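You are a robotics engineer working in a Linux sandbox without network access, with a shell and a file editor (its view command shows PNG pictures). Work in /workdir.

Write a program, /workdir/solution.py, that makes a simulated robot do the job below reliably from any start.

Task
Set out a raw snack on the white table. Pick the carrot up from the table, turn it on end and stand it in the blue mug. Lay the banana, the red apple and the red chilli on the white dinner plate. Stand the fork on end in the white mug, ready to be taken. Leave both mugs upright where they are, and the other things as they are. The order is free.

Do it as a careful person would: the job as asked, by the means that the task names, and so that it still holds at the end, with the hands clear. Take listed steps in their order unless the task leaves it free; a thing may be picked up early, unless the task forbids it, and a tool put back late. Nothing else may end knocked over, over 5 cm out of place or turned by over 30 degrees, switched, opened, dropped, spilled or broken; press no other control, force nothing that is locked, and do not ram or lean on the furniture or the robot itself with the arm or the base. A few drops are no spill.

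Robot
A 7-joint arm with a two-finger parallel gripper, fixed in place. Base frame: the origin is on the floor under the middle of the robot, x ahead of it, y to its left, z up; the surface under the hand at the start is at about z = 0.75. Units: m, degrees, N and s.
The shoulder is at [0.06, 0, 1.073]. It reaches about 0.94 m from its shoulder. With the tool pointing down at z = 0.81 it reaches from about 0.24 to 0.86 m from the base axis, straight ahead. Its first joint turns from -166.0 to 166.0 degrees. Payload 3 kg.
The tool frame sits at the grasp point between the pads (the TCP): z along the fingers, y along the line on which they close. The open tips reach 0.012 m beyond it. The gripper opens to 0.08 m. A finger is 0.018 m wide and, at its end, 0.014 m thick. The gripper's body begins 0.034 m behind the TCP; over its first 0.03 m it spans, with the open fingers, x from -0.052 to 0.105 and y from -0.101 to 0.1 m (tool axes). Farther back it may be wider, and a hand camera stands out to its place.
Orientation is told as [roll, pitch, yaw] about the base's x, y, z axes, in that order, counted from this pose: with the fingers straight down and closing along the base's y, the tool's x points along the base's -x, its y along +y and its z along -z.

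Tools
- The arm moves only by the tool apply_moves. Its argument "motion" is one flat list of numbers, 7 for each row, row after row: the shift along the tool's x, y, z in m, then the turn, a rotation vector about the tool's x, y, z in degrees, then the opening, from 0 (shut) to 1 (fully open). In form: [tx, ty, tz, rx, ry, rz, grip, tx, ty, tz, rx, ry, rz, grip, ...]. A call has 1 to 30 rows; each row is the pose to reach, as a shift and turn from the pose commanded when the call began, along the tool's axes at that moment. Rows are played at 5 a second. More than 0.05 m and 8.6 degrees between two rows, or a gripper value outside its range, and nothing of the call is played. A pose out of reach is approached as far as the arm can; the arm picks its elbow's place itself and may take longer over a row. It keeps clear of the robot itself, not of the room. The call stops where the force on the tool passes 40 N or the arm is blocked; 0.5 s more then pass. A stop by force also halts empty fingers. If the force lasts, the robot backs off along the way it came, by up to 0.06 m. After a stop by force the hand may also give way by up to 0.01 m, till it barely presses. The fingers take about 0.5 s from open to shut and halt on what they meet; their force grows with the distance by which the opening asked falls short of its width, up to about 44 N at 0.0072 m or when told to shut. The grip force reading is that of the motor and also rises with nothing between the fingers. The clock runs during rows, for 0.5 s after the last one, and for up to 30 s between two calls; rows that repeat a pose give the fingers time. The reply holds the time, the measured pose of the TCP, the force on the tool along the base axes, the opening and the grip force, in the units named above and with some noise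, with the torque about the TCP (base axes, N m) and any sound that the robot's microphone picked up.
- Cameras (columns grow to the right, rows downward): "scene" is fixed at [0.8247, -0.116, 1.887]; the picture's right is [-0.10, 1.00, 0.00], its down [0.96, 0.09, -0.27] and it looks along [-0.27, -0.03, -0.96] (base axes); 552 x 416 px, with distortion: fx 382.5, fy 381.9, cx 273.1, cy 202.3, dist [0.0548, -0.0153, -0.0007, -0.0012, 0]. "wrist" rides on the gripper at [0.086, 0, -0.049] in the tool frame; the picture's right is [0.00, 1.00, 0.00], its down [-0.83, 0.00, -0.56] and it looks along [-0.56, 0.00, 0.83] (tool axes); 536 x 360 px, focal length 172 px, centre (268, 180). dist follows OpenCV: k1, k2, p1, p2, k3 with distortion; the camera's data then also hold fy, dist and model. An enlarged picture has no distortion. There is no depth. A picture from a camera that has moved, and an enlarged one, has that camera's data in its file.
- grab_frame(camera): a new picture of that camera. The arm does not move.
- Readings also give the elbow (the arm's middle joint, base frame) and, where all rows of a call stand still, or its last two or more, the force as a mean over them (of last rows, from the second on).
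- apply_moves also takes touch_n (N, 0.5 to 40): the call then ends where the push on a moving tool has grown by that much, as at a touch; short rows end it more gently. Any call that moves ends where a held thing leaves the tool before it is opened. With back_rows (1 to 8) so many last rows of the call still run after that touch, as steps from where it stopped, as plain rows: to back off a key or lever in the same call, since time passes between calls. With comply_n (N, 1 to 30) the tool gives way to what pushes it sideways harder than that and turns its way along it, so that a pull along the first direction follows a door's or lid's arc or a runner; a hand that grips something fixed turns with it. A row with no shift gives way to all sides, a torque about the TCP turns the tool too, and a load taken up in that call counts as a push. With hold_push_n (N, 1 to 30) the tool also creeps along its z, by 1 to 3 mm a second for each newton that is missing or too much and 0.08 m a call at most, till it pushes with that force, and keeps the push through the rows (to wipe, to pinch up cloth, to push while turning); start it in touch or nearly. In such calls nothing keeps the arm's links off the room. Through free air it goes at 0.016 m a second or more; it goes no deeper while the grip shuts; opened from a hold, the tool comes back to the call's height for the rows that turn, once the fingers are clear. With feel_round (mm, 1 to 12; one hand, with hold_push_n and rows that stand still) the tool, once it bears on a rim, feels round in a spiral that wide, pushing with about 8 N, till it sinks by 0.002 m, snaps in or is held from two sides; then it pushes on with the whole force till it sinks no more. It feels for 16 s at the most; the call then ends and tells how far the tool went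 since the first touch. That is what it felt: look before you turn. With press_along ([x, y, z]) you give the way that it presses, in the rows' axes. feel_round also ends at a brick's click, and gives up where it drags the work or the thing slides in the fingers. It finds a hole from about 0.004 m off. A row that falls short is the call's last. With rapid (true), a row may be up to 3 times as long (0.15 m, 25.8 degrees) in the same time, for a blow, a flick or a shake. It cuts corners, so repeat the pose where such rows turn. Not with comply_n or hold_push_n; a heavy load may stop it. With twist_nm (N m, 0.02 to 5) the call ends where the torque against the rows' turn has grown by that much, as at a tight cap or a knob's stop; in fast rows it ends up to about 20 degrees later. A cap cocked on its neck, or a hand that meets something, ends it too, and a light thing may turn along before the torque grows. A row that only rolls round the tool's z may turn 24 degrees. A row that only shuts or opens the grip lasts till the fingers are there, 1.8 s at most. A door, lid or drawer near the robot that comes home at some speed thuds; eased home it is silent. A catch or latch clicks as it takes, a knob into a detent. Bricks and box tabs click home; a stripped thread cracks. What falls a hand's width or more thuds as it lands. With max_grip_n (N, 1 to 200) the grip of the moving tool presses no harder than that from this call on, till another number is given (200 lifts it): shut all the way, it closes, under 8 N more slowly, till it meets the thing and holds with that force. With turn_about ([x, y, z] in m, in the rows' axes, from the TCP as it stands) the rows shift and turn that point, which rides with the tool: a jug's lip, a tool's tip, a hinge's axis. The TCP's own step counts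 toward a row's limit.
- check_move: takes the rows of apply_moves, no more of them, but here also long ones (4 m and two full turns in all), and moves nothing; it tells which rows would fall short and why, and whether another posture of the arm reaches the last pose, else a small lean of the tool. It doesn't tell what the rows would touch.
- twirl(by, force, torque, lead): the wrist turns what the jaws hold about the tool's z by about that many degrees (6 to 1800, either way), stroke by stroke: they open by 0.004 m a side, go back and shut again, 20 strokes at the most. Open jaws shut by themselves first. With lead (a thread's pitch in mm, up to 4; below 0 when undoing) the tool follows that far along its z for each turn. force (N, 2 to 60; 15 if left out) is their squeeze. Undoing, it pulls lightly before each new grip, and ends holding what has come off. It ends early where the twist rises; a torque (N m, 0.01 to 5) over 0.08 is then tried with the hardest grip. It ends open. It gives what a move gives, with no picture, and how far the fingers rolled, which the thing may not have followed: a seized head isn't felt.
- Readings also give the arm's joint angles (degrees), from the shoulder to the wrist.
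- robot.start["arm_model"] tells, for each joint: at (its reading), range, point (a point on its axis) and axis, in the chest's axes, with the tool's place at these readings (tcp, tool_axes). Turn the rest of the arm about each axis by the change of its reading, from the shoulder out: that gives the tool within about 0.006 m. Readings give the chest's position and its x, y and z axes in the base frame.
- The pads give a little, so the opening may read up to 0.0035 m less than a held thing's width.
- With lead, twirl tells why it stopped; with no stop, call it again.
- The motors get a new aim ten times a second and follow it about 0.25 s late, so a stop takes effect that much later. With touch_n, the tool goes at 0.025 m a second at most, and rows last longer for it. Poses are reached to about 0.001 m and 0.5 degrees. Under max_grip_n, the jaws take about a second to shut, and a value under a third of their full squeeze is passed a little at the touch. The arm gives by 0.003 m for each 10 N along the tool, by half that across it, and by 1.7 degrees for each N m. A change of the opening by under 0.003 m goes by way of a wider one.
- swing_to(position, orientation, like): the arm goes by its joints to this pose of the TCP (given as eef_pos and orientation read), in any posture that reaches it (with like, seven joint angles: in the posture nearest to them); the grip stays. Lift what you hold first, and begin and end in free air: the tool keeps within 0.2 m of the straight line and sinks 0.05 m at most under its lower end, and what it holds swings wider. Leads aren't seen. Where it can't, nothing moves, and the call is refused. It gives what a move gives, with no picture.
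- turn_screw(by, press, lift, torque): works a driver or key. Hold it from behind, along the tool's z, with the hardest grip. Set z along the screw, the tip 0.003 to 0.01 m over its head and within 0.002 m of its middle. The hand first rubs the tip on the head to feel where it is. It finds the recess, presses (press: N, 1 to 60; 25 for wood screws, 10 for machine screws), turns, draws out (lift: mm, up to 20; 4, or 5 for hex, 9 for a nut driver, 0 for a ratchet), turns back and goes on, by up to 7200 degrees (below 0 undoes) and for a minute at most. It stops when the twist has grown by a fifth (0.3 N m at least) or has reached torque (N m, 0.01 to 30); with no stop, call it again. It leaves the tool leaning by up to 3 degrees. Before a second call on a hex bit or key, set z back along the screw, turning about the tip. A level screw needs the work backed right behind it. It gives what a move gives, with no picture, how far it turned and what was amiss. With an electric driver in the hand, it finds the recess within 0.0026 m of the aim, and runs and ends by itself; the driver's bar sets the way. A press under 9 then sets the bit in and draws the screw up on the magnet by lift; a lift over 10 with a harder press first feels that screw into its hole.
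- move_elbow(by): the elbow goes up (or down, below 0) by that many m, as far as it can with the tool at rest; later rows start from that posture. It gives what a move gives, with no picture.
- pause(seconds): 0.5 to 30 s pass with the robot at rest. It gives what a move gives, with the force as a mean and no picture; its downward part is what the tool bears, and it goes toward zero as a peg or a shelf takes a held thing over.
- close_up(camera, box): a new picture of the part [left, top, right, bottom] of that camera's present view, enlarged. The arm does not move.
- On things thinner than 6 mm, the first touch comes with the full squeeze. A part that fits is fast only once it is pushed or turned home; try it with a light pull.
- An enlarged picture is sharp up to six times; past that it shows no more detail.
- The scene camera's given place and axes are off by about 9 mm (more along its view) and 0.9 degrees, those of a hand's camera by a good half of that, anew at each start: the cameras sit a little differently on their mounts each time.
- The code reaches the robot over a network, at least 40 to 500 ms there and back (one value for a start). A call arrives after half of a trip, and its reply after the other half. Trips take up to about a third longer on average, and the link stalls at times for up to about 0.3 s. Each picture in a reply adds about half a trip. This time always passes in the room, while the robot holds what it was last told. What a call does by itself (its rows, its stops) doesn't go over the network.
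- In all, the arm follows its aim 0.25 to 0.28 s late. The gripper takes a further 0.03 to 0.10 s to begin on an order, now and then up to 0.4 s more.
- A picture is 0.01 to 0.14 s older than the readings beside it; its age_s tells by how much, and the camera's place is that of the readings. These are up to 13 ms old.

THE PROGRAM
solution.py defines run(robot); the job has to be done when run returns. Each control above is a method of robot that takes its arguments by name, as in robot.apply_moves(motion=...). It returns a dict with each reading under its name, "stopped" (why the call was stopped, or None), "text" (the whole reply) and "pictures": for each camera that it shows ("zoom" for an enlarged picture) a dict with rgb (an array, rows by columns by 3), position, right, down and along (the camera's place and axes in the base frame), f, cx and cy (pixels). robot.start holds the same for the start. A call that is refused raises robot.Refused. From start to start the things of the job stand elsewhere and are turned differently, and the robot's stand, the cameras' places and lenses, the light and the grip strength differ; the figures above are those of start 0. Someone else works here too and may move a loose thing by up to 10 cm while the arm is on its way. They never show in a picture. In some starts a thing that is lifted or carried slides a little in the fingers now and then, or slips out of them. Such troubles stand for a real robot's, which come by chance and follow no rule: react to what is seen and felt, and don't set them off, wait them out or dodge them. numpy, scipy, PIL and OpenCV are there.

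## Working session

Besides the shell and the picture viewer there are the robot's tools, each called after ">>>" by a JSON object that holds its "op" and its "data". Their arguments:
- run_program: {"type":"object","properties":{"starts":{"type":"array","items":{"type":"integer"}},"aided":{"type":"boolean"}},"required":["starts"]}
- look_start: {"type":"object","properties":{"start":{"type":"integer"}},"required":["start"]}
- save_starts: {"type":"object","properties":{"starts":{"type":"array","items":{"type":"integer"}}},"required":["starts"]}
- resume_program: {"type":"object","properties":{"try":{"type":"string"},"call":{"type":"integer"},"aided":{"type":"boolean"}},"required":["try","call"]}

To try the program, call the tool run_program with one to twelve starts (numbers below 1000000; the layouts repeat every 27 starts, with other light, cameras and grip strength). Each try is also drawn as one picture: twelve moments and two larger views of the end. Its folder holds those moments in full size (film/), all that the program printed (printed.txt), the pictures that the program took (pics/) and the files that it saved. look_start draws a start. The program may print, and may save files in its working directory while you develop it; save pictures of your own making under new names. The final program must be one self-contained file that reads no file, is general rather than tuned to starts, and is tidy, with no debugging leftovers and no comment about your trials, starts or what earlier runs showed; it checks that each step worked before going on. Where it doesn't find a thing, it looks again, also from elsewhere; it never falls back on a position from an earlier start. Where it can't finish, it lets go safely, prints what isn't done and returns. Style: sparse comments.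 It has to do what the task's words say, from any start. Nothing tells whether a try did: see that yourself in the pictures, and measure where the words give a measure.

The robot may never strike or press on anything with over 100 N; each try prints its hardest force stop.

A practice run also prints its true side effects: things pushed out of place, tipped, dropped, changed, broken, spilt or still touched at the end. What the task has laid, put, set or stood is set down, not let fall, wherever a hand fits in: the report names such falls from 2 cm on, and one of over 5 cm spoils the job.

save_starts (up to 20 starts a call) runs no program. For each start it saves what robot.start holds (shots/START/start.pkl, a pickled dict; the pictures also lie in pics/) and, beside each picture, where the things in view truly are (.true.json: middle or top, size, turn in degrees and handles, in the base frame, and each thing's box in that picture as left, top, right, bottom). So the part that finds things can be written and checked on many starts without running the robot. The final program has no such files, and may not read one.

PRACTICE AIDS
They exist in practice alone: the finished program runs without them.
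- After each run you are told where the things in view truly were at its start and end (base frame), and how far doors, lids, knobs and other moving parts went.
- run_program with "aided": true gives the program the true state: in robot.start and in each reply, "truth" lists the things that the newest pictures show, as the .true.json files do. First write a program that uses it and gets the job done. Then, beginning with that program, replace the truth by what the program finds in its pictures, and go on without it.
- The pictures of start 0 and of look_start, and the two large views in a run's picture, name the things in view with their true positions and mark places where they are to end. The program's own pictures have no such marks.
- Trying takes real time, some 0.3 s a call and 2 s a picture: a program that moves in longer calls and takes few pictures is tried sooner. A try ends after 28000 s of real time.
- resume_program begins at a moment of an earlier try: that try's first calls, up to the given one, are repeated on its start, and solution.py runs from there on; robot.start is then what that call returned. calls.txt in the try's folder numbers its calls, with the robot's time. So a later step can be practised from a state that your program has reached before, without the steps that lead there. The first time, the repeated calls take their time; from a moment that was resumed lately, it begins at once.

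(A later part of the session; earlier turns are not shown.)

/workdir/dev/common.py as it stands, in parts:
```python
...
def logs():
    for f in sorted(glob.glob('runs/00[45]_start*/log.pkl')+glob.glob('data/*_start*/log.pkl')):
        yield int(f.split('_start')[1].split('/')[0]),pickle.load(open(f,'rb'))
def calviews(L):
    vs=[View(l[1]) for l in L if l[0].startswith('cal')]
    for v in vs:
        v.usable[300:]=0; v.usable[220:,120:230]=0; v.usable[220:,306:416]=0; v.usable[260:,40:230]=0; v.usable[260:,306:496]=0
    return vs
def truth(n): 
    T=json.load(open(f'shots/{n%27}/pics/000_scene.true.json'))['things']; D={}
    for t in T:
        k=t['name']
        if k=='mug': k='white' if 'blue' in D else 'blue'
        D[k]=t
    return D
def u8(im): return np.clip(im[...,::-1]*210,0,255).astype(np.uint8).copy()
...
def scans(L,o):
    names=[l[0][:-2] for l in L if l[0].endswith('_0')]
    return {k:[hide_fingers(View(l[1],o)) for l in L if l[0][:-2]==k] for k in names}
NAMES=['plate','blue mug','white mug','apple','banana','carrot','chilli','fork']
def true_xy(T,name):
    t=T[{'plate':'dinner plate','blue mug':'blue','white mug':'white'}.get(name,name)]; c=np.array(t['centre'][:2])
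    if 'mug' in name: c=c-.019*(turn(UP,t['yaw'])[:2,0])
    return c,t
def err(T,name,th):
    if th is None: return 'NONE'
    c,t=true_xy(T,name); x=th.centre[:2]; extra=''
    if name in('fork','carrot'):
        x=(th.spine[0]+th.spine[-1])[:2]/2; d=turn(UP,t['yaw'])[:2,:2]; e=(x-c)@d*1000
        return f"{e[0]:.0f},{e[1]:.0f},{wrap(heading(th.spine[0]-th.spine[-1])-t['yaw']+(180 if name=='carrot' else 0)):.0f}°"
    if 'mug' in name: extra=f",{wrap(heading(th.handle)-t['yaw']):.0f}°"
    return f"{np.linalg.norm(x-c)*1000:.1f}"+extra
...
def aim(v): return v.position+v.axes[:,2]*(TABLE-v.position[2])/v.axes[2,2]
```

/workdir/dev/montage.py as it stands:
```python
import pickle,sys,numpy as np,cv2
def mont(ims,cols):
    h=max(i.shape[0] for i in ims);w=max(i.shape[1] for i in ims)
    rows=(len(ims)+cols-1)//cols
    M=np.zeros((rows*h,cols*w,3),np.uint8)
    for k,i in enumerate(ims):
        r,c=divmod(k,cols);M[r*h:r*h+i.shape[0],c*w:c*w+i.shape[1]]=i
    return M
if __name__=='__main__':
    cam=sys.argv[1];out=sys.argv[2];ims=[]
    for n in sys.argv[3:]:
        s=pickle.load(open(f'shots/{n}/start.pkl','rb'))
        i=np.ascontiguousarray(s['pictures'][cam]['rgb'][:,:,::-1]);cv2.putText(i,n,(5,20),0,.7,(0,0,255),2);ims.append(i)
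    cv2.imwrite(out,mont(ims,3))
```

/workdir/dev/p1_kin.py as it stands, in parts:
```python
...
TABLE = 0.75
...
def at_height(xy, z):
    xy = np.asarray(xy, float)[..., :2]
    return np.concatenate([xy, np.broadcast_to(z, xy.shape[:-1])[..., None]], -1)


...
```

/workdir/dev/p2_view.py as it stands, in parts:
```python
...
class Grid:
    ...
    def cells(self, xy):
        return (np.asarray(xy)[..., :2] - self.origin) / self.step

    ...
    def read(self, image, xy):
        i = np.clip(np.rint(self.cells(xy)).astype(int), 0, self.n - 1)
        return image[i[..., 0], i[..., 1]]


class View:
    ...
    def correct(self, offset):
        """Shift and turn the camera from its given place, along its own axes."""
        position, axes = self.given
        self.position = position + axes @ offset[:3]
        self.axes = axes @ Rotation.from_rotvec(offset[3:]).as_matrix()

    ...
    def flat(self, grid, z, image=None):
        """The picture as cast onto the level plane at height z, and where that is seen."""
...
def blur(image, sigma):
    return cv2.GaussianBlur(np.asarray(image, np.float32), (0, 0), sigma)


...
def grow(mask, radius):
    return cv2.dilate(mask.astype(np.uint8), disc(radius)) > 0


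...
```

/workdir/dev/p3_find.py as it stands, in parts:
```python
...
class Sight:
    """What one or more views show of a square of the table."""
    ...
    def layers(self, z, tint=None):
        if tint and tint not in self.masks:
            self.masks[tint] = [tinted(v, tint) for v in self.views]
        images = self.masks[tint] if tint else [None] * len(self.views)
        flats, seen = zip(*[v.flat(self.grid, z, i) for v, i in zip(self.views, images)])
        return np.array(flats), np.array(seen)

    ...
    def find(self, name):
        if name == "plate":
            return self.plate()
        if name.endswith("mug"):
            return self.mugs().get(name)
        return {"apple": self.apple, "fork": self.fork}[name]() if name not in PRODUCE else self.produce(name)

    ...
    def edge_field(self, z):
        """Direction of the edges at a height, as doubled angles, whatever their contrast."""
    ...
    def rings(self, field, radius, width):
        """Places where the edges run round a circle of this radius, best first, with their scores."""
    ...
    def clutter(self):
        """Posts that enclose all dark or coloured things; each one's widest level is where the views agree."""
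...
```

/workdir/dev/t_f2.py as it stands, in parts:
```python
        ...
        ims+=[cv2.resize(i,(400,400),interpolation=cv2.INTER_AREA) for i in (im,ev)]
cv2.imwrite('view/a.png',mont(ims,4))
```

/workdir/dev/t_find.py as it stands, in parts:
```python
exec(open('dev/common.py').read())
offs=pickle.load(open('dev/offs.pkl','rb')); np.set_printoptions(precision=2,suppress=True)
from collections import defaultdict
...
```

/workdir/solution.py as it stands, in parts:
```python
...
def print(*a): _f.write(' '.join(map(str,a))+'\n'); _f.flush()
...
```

```bash
cd /workdir; cat > dev/t_clut.py <<'E'
exec(open('dev/common.py').read())
offs=pickle.load(open('dev/offs.pkl','rb')); ims=[]
def draw(s,posts,z=TABLE+.03):
    fl,seen=s.layers(z); im=u8((fl*seen[...,None]).sum(0)/np.maximum(seen.sum(0),1)[...,None])
    last=None
    for x,y,r,t in posts:
        c=s.grid.cells([x,y])[::-1].astype(int); cv2.circle(im,tuple(map(int,c)),int(r/s.grid.step),(255,0,255),1)
        if t!=last: cv2.putText(im,f'{(t-TABLE)*1000:.0f}',tuple(map(int,c)),0,.45,(0,140,0),2)
        last=t
    return im
for n,L in logs():
    if n not in map(int,sys.argv[1:]): continue
    S=scans(L,offs[n]); T=truth(n); keys=list(S)
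    for name,k in zip(['carrot','blue mug','banana','plate','apple','chilli','fork','white mug'],keys):
        if name in('carrot','blue mug','white mug','fork'): continue
        t0=time.time(); s=Sight(S[k],true_xy(T,name)[0],.27); P=s.clutter(); print(n,name,len(P),round(time.time()-t0,1),end='; ')
        ims.append(draw(s,P))
cv2.imwrite('view/a.png',mont(ims,4))
E
python3 dev/t_clut.py 0 2 14
```

```text
0 banana 36 1.9; 0 plate 42 1.9; 0 apple 34 1.7; 0 chilli 30 1.5; 14 banana 43 1.3; 14 plate 33 1.6; 14 apple 19 1.5; 14 chilli 33 1.7; 2 banana 37 1.2; 2 plate 38 1.3; 2 apple 30 1.4; 2 chilli 36 1.3; 
```

View /workdir/view/a.png

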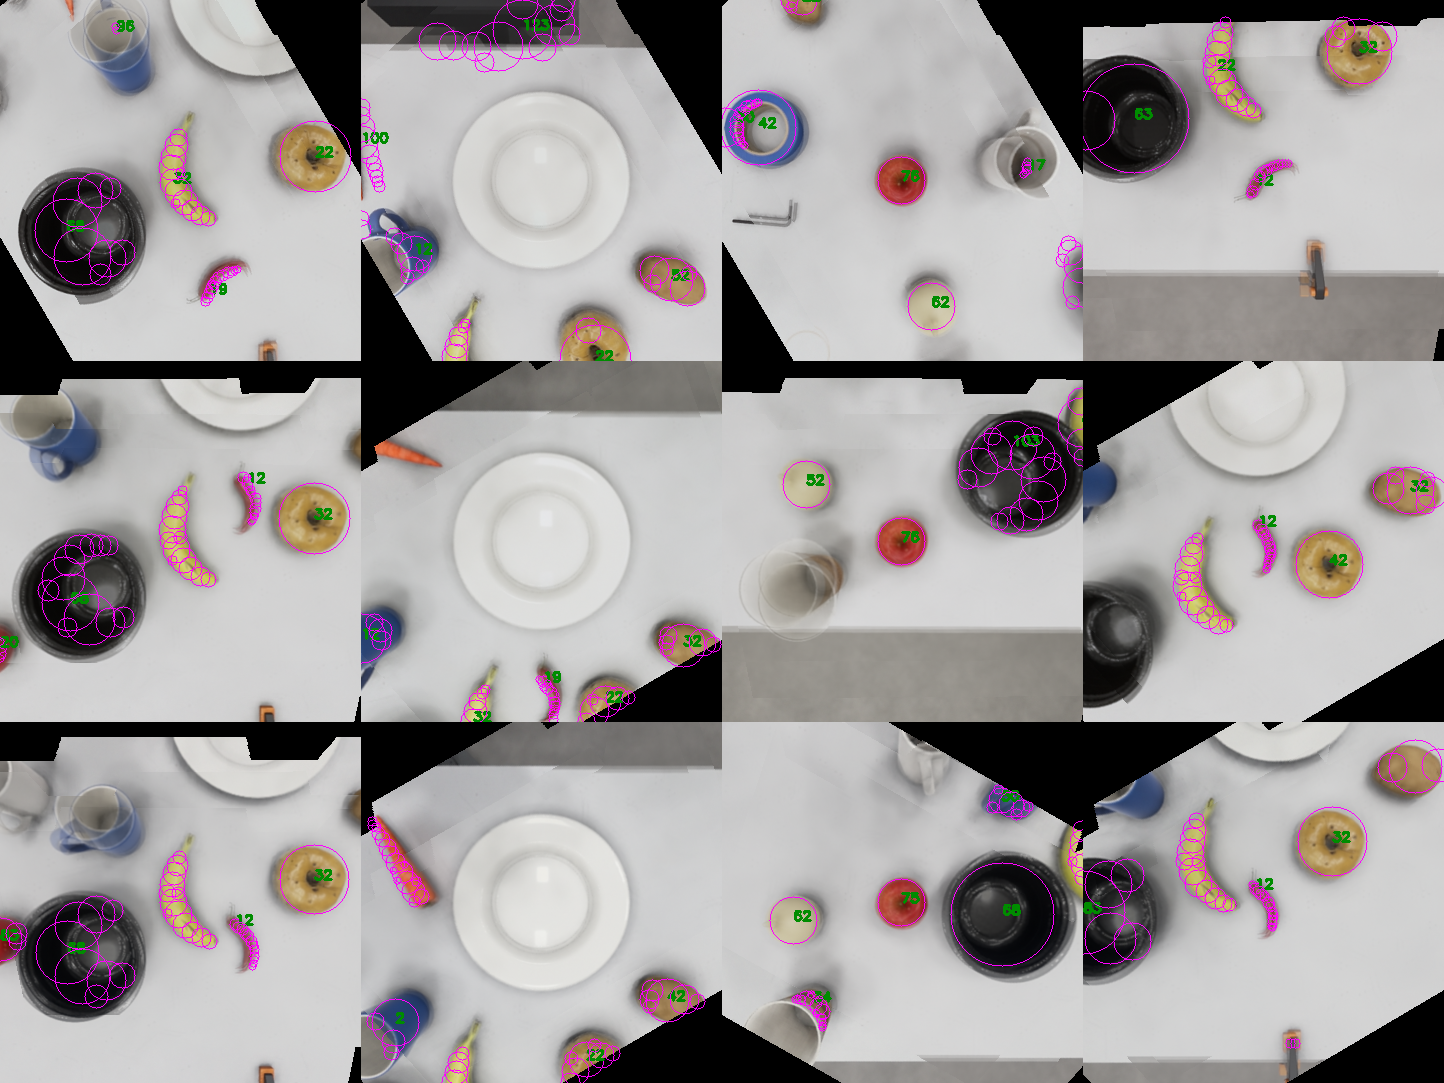

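```bash
cd /workdir; cat > dev/t_clut.py <<'E'
exec(open('dev/common.py').read())
offs=pickle.load(open('dev/offs.pkl','rb')); ims=[]
def relief(self):
    levels=TABLE+np.arange(-0.012,0.215,0.003)
    marks=[blur(v.rgb,0.7)-blur(v.rgb,2.5) for v in self.views]
    scores=[]
    for z in levels:
        flats,seen=map(np.array,zip(*[v.flat(self.grid,z,m) for v,m in zip(self.views,marks)]))
        common=blur((flats.mean(0)**2).sum(2),0.003/self.grid.step); total=blur((flats**2).mean(0).sum(2),0.003/self.grid.step)
        scores.append(np.where(~grow(~seen.all(0),3),common/(total+2e-5),0)[::2,::2])
    scores=np.array(scores)
    peaks=(scores>TH)&(scores==ndimage.maximum_filter1d(scores,15,axis=0))
    labels,_=ndimage.label(peaks,np.ones((3,3,3)))
    cells=np.argwhere(peaks&(np.bincount(labels.ravel())[labels]>=NMIN))
    return at_height(self.grid.xy(2*cells[:,1:]),levels[cells[:,0]])
TH=.85;NMIN=30
def draw(s,P,z=TABLE+.03):
    fl,seen=s.layers(z); im=u8((fl*seen[...,None]).sum(0)/np.maximum(seen.sum(0),1)[...,None])
    P=P[P[:,2]>TABLE+.004]; P=P[np.argsort(P[:,2])]
    col=cv2.applyColorMap(np.uint8(np.clip((P[:,2]-TABLE)/.14*255,0,255))[:,None],cv2.COLORMAP_JET)[:,0]
    c=s.grid.cells(P).round().astype(int)
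    for d in ((0,0),(0,1),(1,0),(1,1)): im[np.clip(c[:,0]+d[0],0,360),np.clip(c[:,1]+d[1],0,360)]=col
    return im
for n,L in logs():
    if n not in map(int,sys.argv[1:]): continue
    S=scans(L,offs[n]); T=truth(n); keys=list(S)
    for name,k in zip(['carrot','blue mug','banana','plate','apple','chilli','fork','white mug'],keys):
        if name in('carrot','blue mug','plate','fork'): continue
        t0=time.time(); s=Sight(S[k],true_xy(T,name)[0],.27); P=relief(s); print(n,name,len(P),round(time.time()-t0,1),end='; ')
        ims.append(draw(s,P))
M=mont(ims,4); bar=cv2.applyColorMap(np.uint8(np.linspace(0,255,700))[None].repeat(14,0),cv2.COLORMAP_JET); M[:14,:700]=bar
for k in range(0,14,2): cv2.putText(M,str(k*10),(k*50,12),0,.45,(0,0,0),1)
cv2.imwrite('view/a.png',M)
E
python3 dev/t_clut.py 0 2 14
```

```text
0 banana 1570 2.3; 0 apple 1586 2.1; 0 chilli 2535 2.1; 0 white mug 1010 2.3; 14 banana 2803 1.9; 14 apple 2134 2.2; 14 chilli 3654 2.5; 14 white mug 450 2.7; 2 banana 2511 2.5; 2 apple 1414 2.4; 2 chilli 2564 2.2; 2 white mug 673 2.1; 
```

View /workdir/view/a.png

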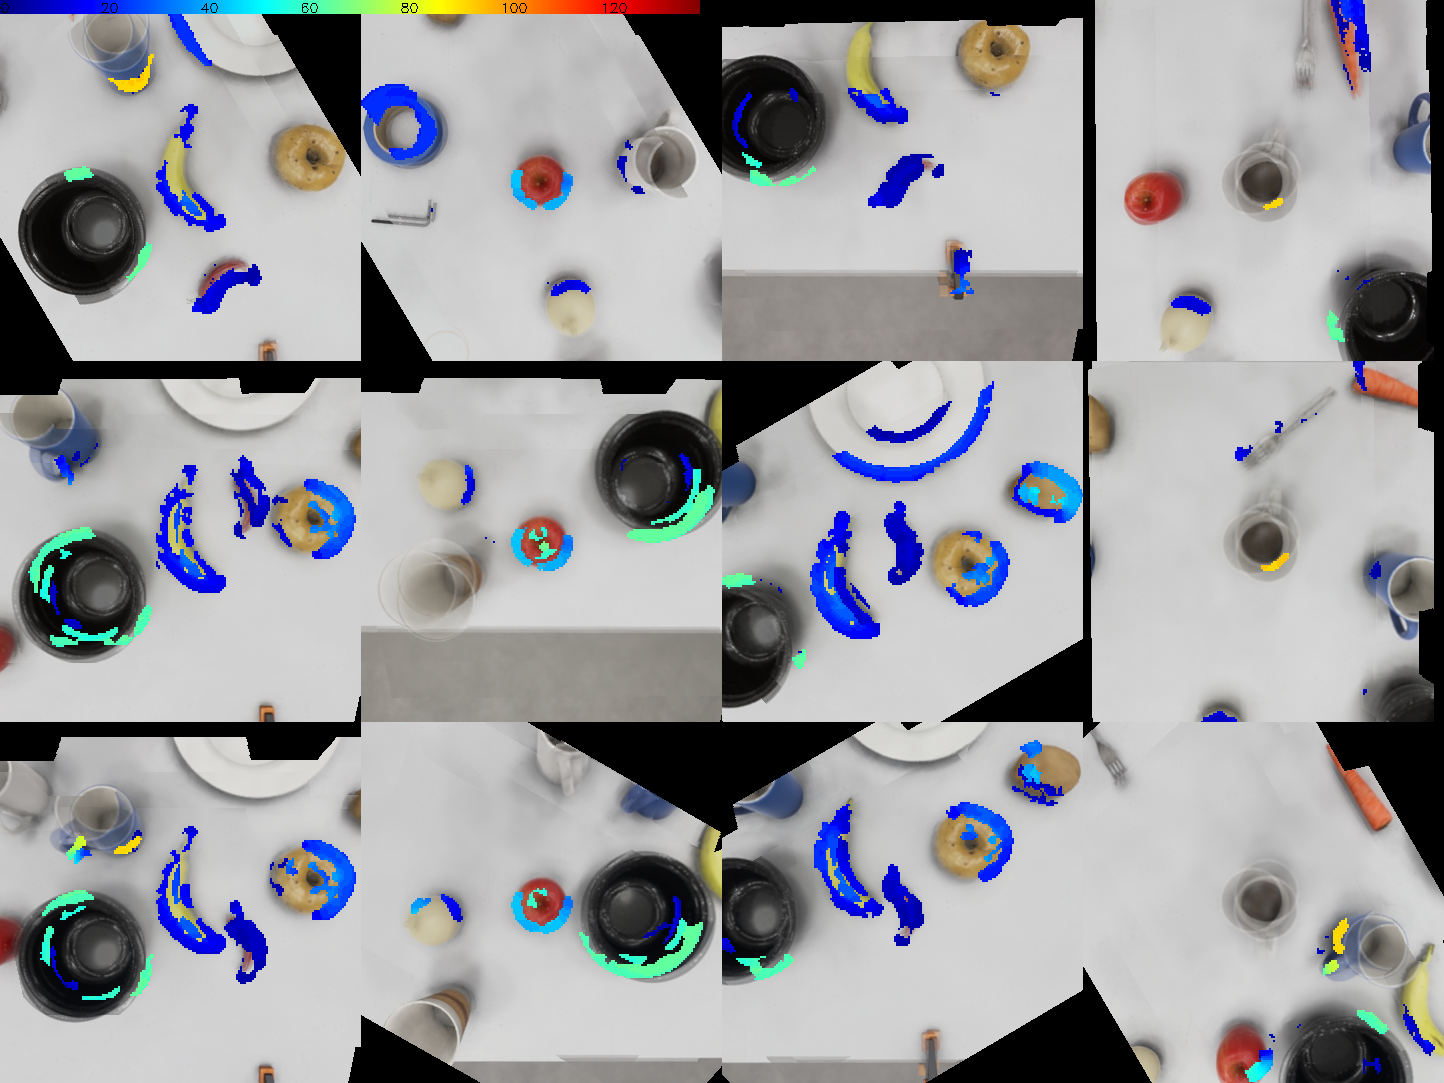

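```bash
cd /workdir; cat > dev/t_clut.py <<'E'
exec(open('dev/common.py').read())
offs=pickle.load(open('dev/offs.pkl','rb')); ims=[]
def vessels(self):
    found=[]
    for z in TABLE+np.arange(0.03,0.15,0.008):
        field=self.edge_field(z)
        for radius in np.arange(0.03,0.1,0.003):
            found+=[(score,*xy,radius,z) for score,xy in self.rings(field,radius,0.002)[:4]]
    posts=[]
    for score,*post in sorted(found,reverse=True):
        if score>.3 and all(np.hypot(post[0]-x,post[1]-y)>max(r,post[2]) for x,y,r,_,_ in posts): posts.append(post+[score])
    return np.array(posts).reshape(-1,5)
def draw(s,posts,z=TABLE+.07):
    fl,seen=s.layers(z); im=u8((fl*seen[...,None]).sum(0)/np.maximum(seen.sum(0),1)[...,None])
    for x,y,r,t,sc in posts:
        c=s.grid.cells([x,y])[::-1].astype(int); cv2.circle(im,tuple(map(int,c)),int(r/s.grid.step),(255,0,255),1)
        cv2.putText(im,f'z{(t-TABLE)*1000:.0f} r{r*1000:.0f} {sc:.2f}',(int(c[0])-45,int(c[1])),0,.4,(0,200,0),1)
    return im
for n,L in logs():
    if n not in map(int,sys.argv[1:]): continue
    S=scans(L,offs[n]); T=truth(n); keys=list(S)
    for name,k in zip(['carrot','blue mug','banana','plate','apple','chilli','fork','white mug'],keys):
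        if name in('carrot','blue mug','plate','fork'): continue
        t0=time.time(); s=Sight(S[k],true_xy(T,name)[0],.3,.0025); P=vessels(s); print(n,name,len(P),round(time.time()-t0,1),end='; ')
        ims.append(draw(Sight(S[k],true_xy(T,name)[0],.27),P))
cv2.imwrite('view/a.png',mont(ims,4))
E
python3 dev/t_clut.py 0 2 14
```

```text
0 banana 8 6.3; 0 apple 7 6.5; 0 chilli 4 6.4; 0 white mug 6 7.0; 14 banana 7 6.3; 14 apple 5 5.9; 14 chilli 7 6.1; 14 white mug 4 6.4; 2 banana 7 6.3; 2 apple 5 6.6; 2 chilli 7 7.3; 2 white mug 8 8.1; 
```

View /workdir/view/a.png

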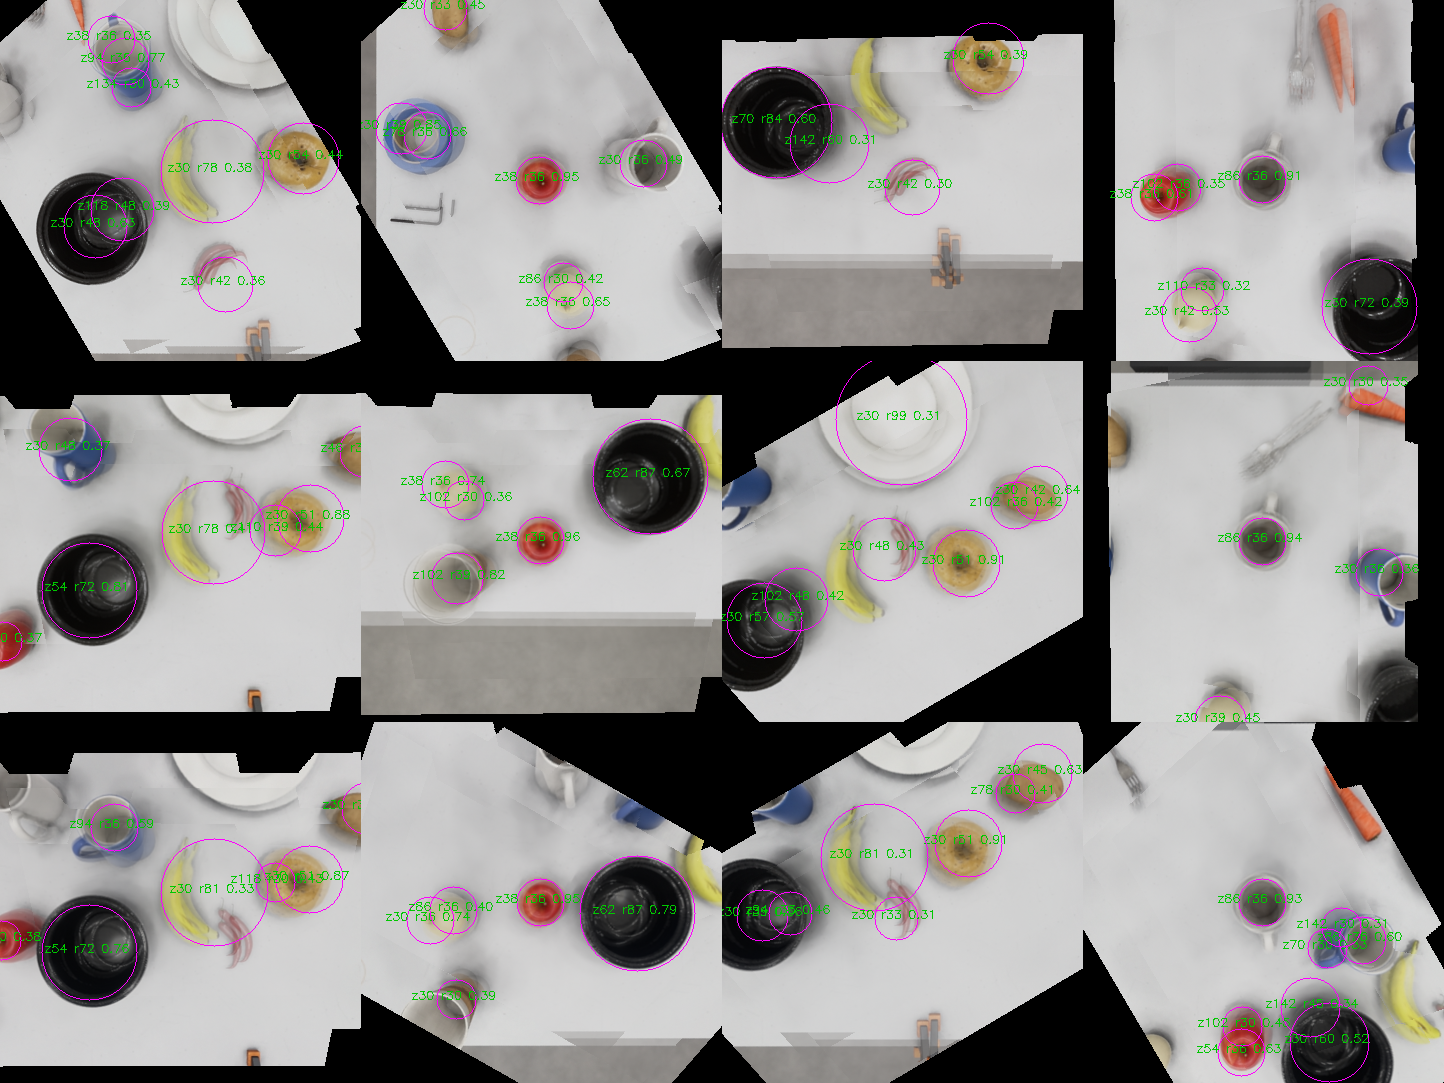

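```bash
cd /workdir; python3 - <<'E'
import json,glob,collections,numpy as np
D=collections.defaultdict(list)
for f in glob.glob('shots/*/pics/*.true.json'):
    for t in json.load(open(f))['things']: D[t['name']].append(t)
for k,v in D.items(): print(k,len(v),v[0].get('size'),v[0].get('foot_top_z'),v[0].get('top_z'))
E
cat > dev/t_clut.py <<'E'
exec(open('dev/common.py').read())
offs=pickle.load(open('dev/offs.pkl','rb')); ims=[]
for n,L in logs():
    S=scans(L,offs[n]); T=truth(n); keys=list(S)
    cv=calviews(L)
    for v in cv: v.correct(offs[n])
    for name,vs,c in [('apple',S[keys[4]],true_xy(T,'apple')[0]),('cal',cv,aim(cv[0]))]:
        s=Sight(vs,c,.3 if name=='apple' else .6,.002); best=[]
        for z in np.arange(.095,.135,.005):
            f=s.edge_field(TABLE+z)
            for r in (.038,.04,.042,.044):
                best+=[(round(float(sc),2),round(z,3),r,*xy.round(3)) for sc,xy in s.rings(f,r,.002)[:5] if min(np.linalg.norm(xy-true_xy(T,m)[0]) for m in('blue mug','white mug'))>.07]
        print(n,name,np.array(max(best)),[ (round(float(sc),2),xy.round(3).tolist()) for sc,xy in s.rings(s.edge_field(.818),.0855,.002)[:2]])
E
python3 dev/t_clut.py
```

```text
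carrot 80 [0.167, 0.033, 0.032] [0.75, 0.782] None
mug 160 [0.116, 0.078, 0.095] [0.75, 0.845] None
banana 80 None None 0.785
dinner plate 80 [0.27, 0.266, 0.025] [0.75, 0.775] None
apple 80 [0.075, 0.075, 0.065] [0.75, 0.815] None
chilli 80 [0.11, 0.037, 0.018] [0.749, 0.769] None
fork 80 [0.195, 0.025, 0.022] [0.75, 0.772] None
potato 24 [0.095, 0.064, 0.052] [0.75, 0.802] None
wide usb plug 6 [0.036, 0.015, 0.007] [0.75, 0.757] None
masking tape 4 [0.112, 0.112, 0.025] [0.75, 0.775] None
raisin bagel 6 None None 0.792
onion 4 [0.074, 0.074, 0.078] [0.75, 0.828] None
takeout bowl 6 [0.171, 0.171, 0.07] [0.75, 0.82] None
0 apple [ 0.61   0.095  0.04   0.577 -0.609] [(0.26, [0.533, -0.611]), (0.24, [0.608, -0.611])]
0 cal [ 0.4    0.095  0.044  0.743 -0.106] [(0.52, [0.816, -0.094]), (0.24, [0.505, 0.111])]
5 apple [0.53  0.095 0.038 0.62  0.   ] [(0.69, [0.768, 0.157]), (0.2, [0.457, -0.09])]
5 cal [0.5   0.095 0.038 0.605 0.024] [(0.63, [0.768, 0.158]), (0.24, [0.573, 0.195])]
10 apple [0.53  0.095 0.038 0.748 0.351] [(0.51, [0.72, 0.562]), (0.22, [0.55, 0.618])]
10 cal [0.38  0.11  0.04  0.69  0.351] [(0.45, [0.714, 0.584]), (0.32, [0.531, 0.427])]
11 apple [0.57  0.095 0.044 0.705 0.41 ] [(0.32, [0.492, -0.058]), (0.22, [0.673, 0.419])]
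11 cal [ 0.39   0.095  0.042  0.52  -0.085] [(0.77, [0.482, -0.107]), (0.33, [0.807, -0.25])]
12 apple [0.54  0.095 0.038 0.655 0.546] [(0.65, [0.575, 0.724]), (0.2, [0.407, 0.762])]
12 cal [0.39  0.095 0.044 0.522 0.642] [(0.52, [0.572, 0.723]), (0.33, [0.237, 0.439])]
14 apple [0.85  0.105 0.04  0.92  0.071] [(0.66, [0.77, 0.356]), (0.2, [0.816, 0.186])]
14 cal [0.42  0.115 0.044 0.673 0.354] [(0.58, [0.766, 0.357]), (0.32, [0.414, 0.509])]
2 apple [0.43  0.095 0.044 0.817 0.167] [(0.78, [0.819, 0.206]), (0.16, [0.854, 0.043])]
2 cal [0.36  0.1   0.044 0.733 0.207] [(0.51, [0.818, 0.208]), (0.31, [0.491, 0.391])]
20 apple [ 0.49   0.1    0.04   0.019 -0.92 ] [(0.6, [0.305, -0.769]), (0.17, [-0.017, -0.896])]
20 cal [ 0.35   0.1    0.04   0.576 -0.623] [(0.66, [0.308, -0.766]), (0.24, [0.598, -0.349])]
23 apple [ 0.72   0.095  0.038 -0.114 -0.537] [(0.28, [-0.124, -0.565]), (0.23, [-0.122, -0.493])]
23 cal [ 0.34   0.095  0.044  0.398 -0.682] [(0.59, [0.407, -0.766]), (0.27, [0.625, -0.337])]
25 apple [ 0.54   0.095  0.038  0.586 -0.444] [(0.21, [0.592, -0.646]), (0.18, [0.523, -0.438])]
25 cal [ 0.32   0.115  0.044  0.72  -0.106] [(0.46, [0.817, -0.092]), (0.22, [0.434, 0.097])]
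```

```bash
cd /workdir; cat > dev/t_calfind.py <<'E'
exec(open('dev/common.py').read())
offs=pickle.load(open('dev/offs.pkl','rb')); ims=[]
for n,L in logs():
    T=truth(n); cv=calviews(L); t0=time.time()
    for v in cv: v.correct(offs[n])
    s=Sight(cv,aim(cv[0]),.6,.002)
    print(n,*[f"{k}:{err(T,k,s.find(k))}" for k in NAMES],round(time.time()-t0,1))
E
python3 dev/t_calfind.py
```

```text
0 plate:2.2 blue mug:1.7,-1° white mug:1.7,2° apple:1.9 banana:4.6 carrot:4,1,-1° chilli:6.3 fork:6,2,0° 12.7
5 plate:1.2 blue mug:1.4,0° white mug:1.6,-163° apple:0.6 banana:3.1 carrot:4,-1,1° chilli:7.6 fork:-7,6,-0° 12.0
10 plate:1.9 blue mug:1.3,-2° white mug:1.9,-132° apple:2.3 banana:2.7 carrot:4,2,2° chilli:6.5 fork:-7,-1,-1° 10.8
11 plate:0.7 blue mug:2.2,-3° white mug:1.7,-147° apple:1.1 banana:3.6 carrot:8,2,-3° chilli:5.0 fork:-18,-1,-1° 13.1
12 plate:1.7 blue mug:2.8,3° white mug:1.9,-1° apple:1.6 banana:4.0 carrot:5,3,-5° chilli:5.4 fork:2,3,-1° 13.0
14 plate:0.5 blue mug:0.6,2° white mug:1.6,-12° apple:NONE banana:3.8 carrot:4,3,-4° chilli:3.4 fork:-3,4,-1° 11.4
2 plate:1.5 blue mug:2.0,1° white mug:1.6,-2° apple:2.1 banana:3.0 carrot:8,-3,1° chilli:7.7 fork:7,2,-0° 11.3
20 plate:3.4 blue mug:1.2,0° white mug:NONE apple:1.3 banana:3.6 carrot:4,2,-1° chilli:2.2 fork:1,1,-1° 11.7
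23 plate:2.6 blue mug:1.7,-1° white mug:1.8,-1° apple:1.5 banana:6.0 carrot:7,-3,2° chilli:9.7 fork:2,2,1° 10.8
25 plate:1.8 blue mug:0.5,-1° white mug:2.4,11° apple:2.1 banana:4.6 carrot:5,5,-4° chilli:5.8 fork:5,-2,1° 10.6
```

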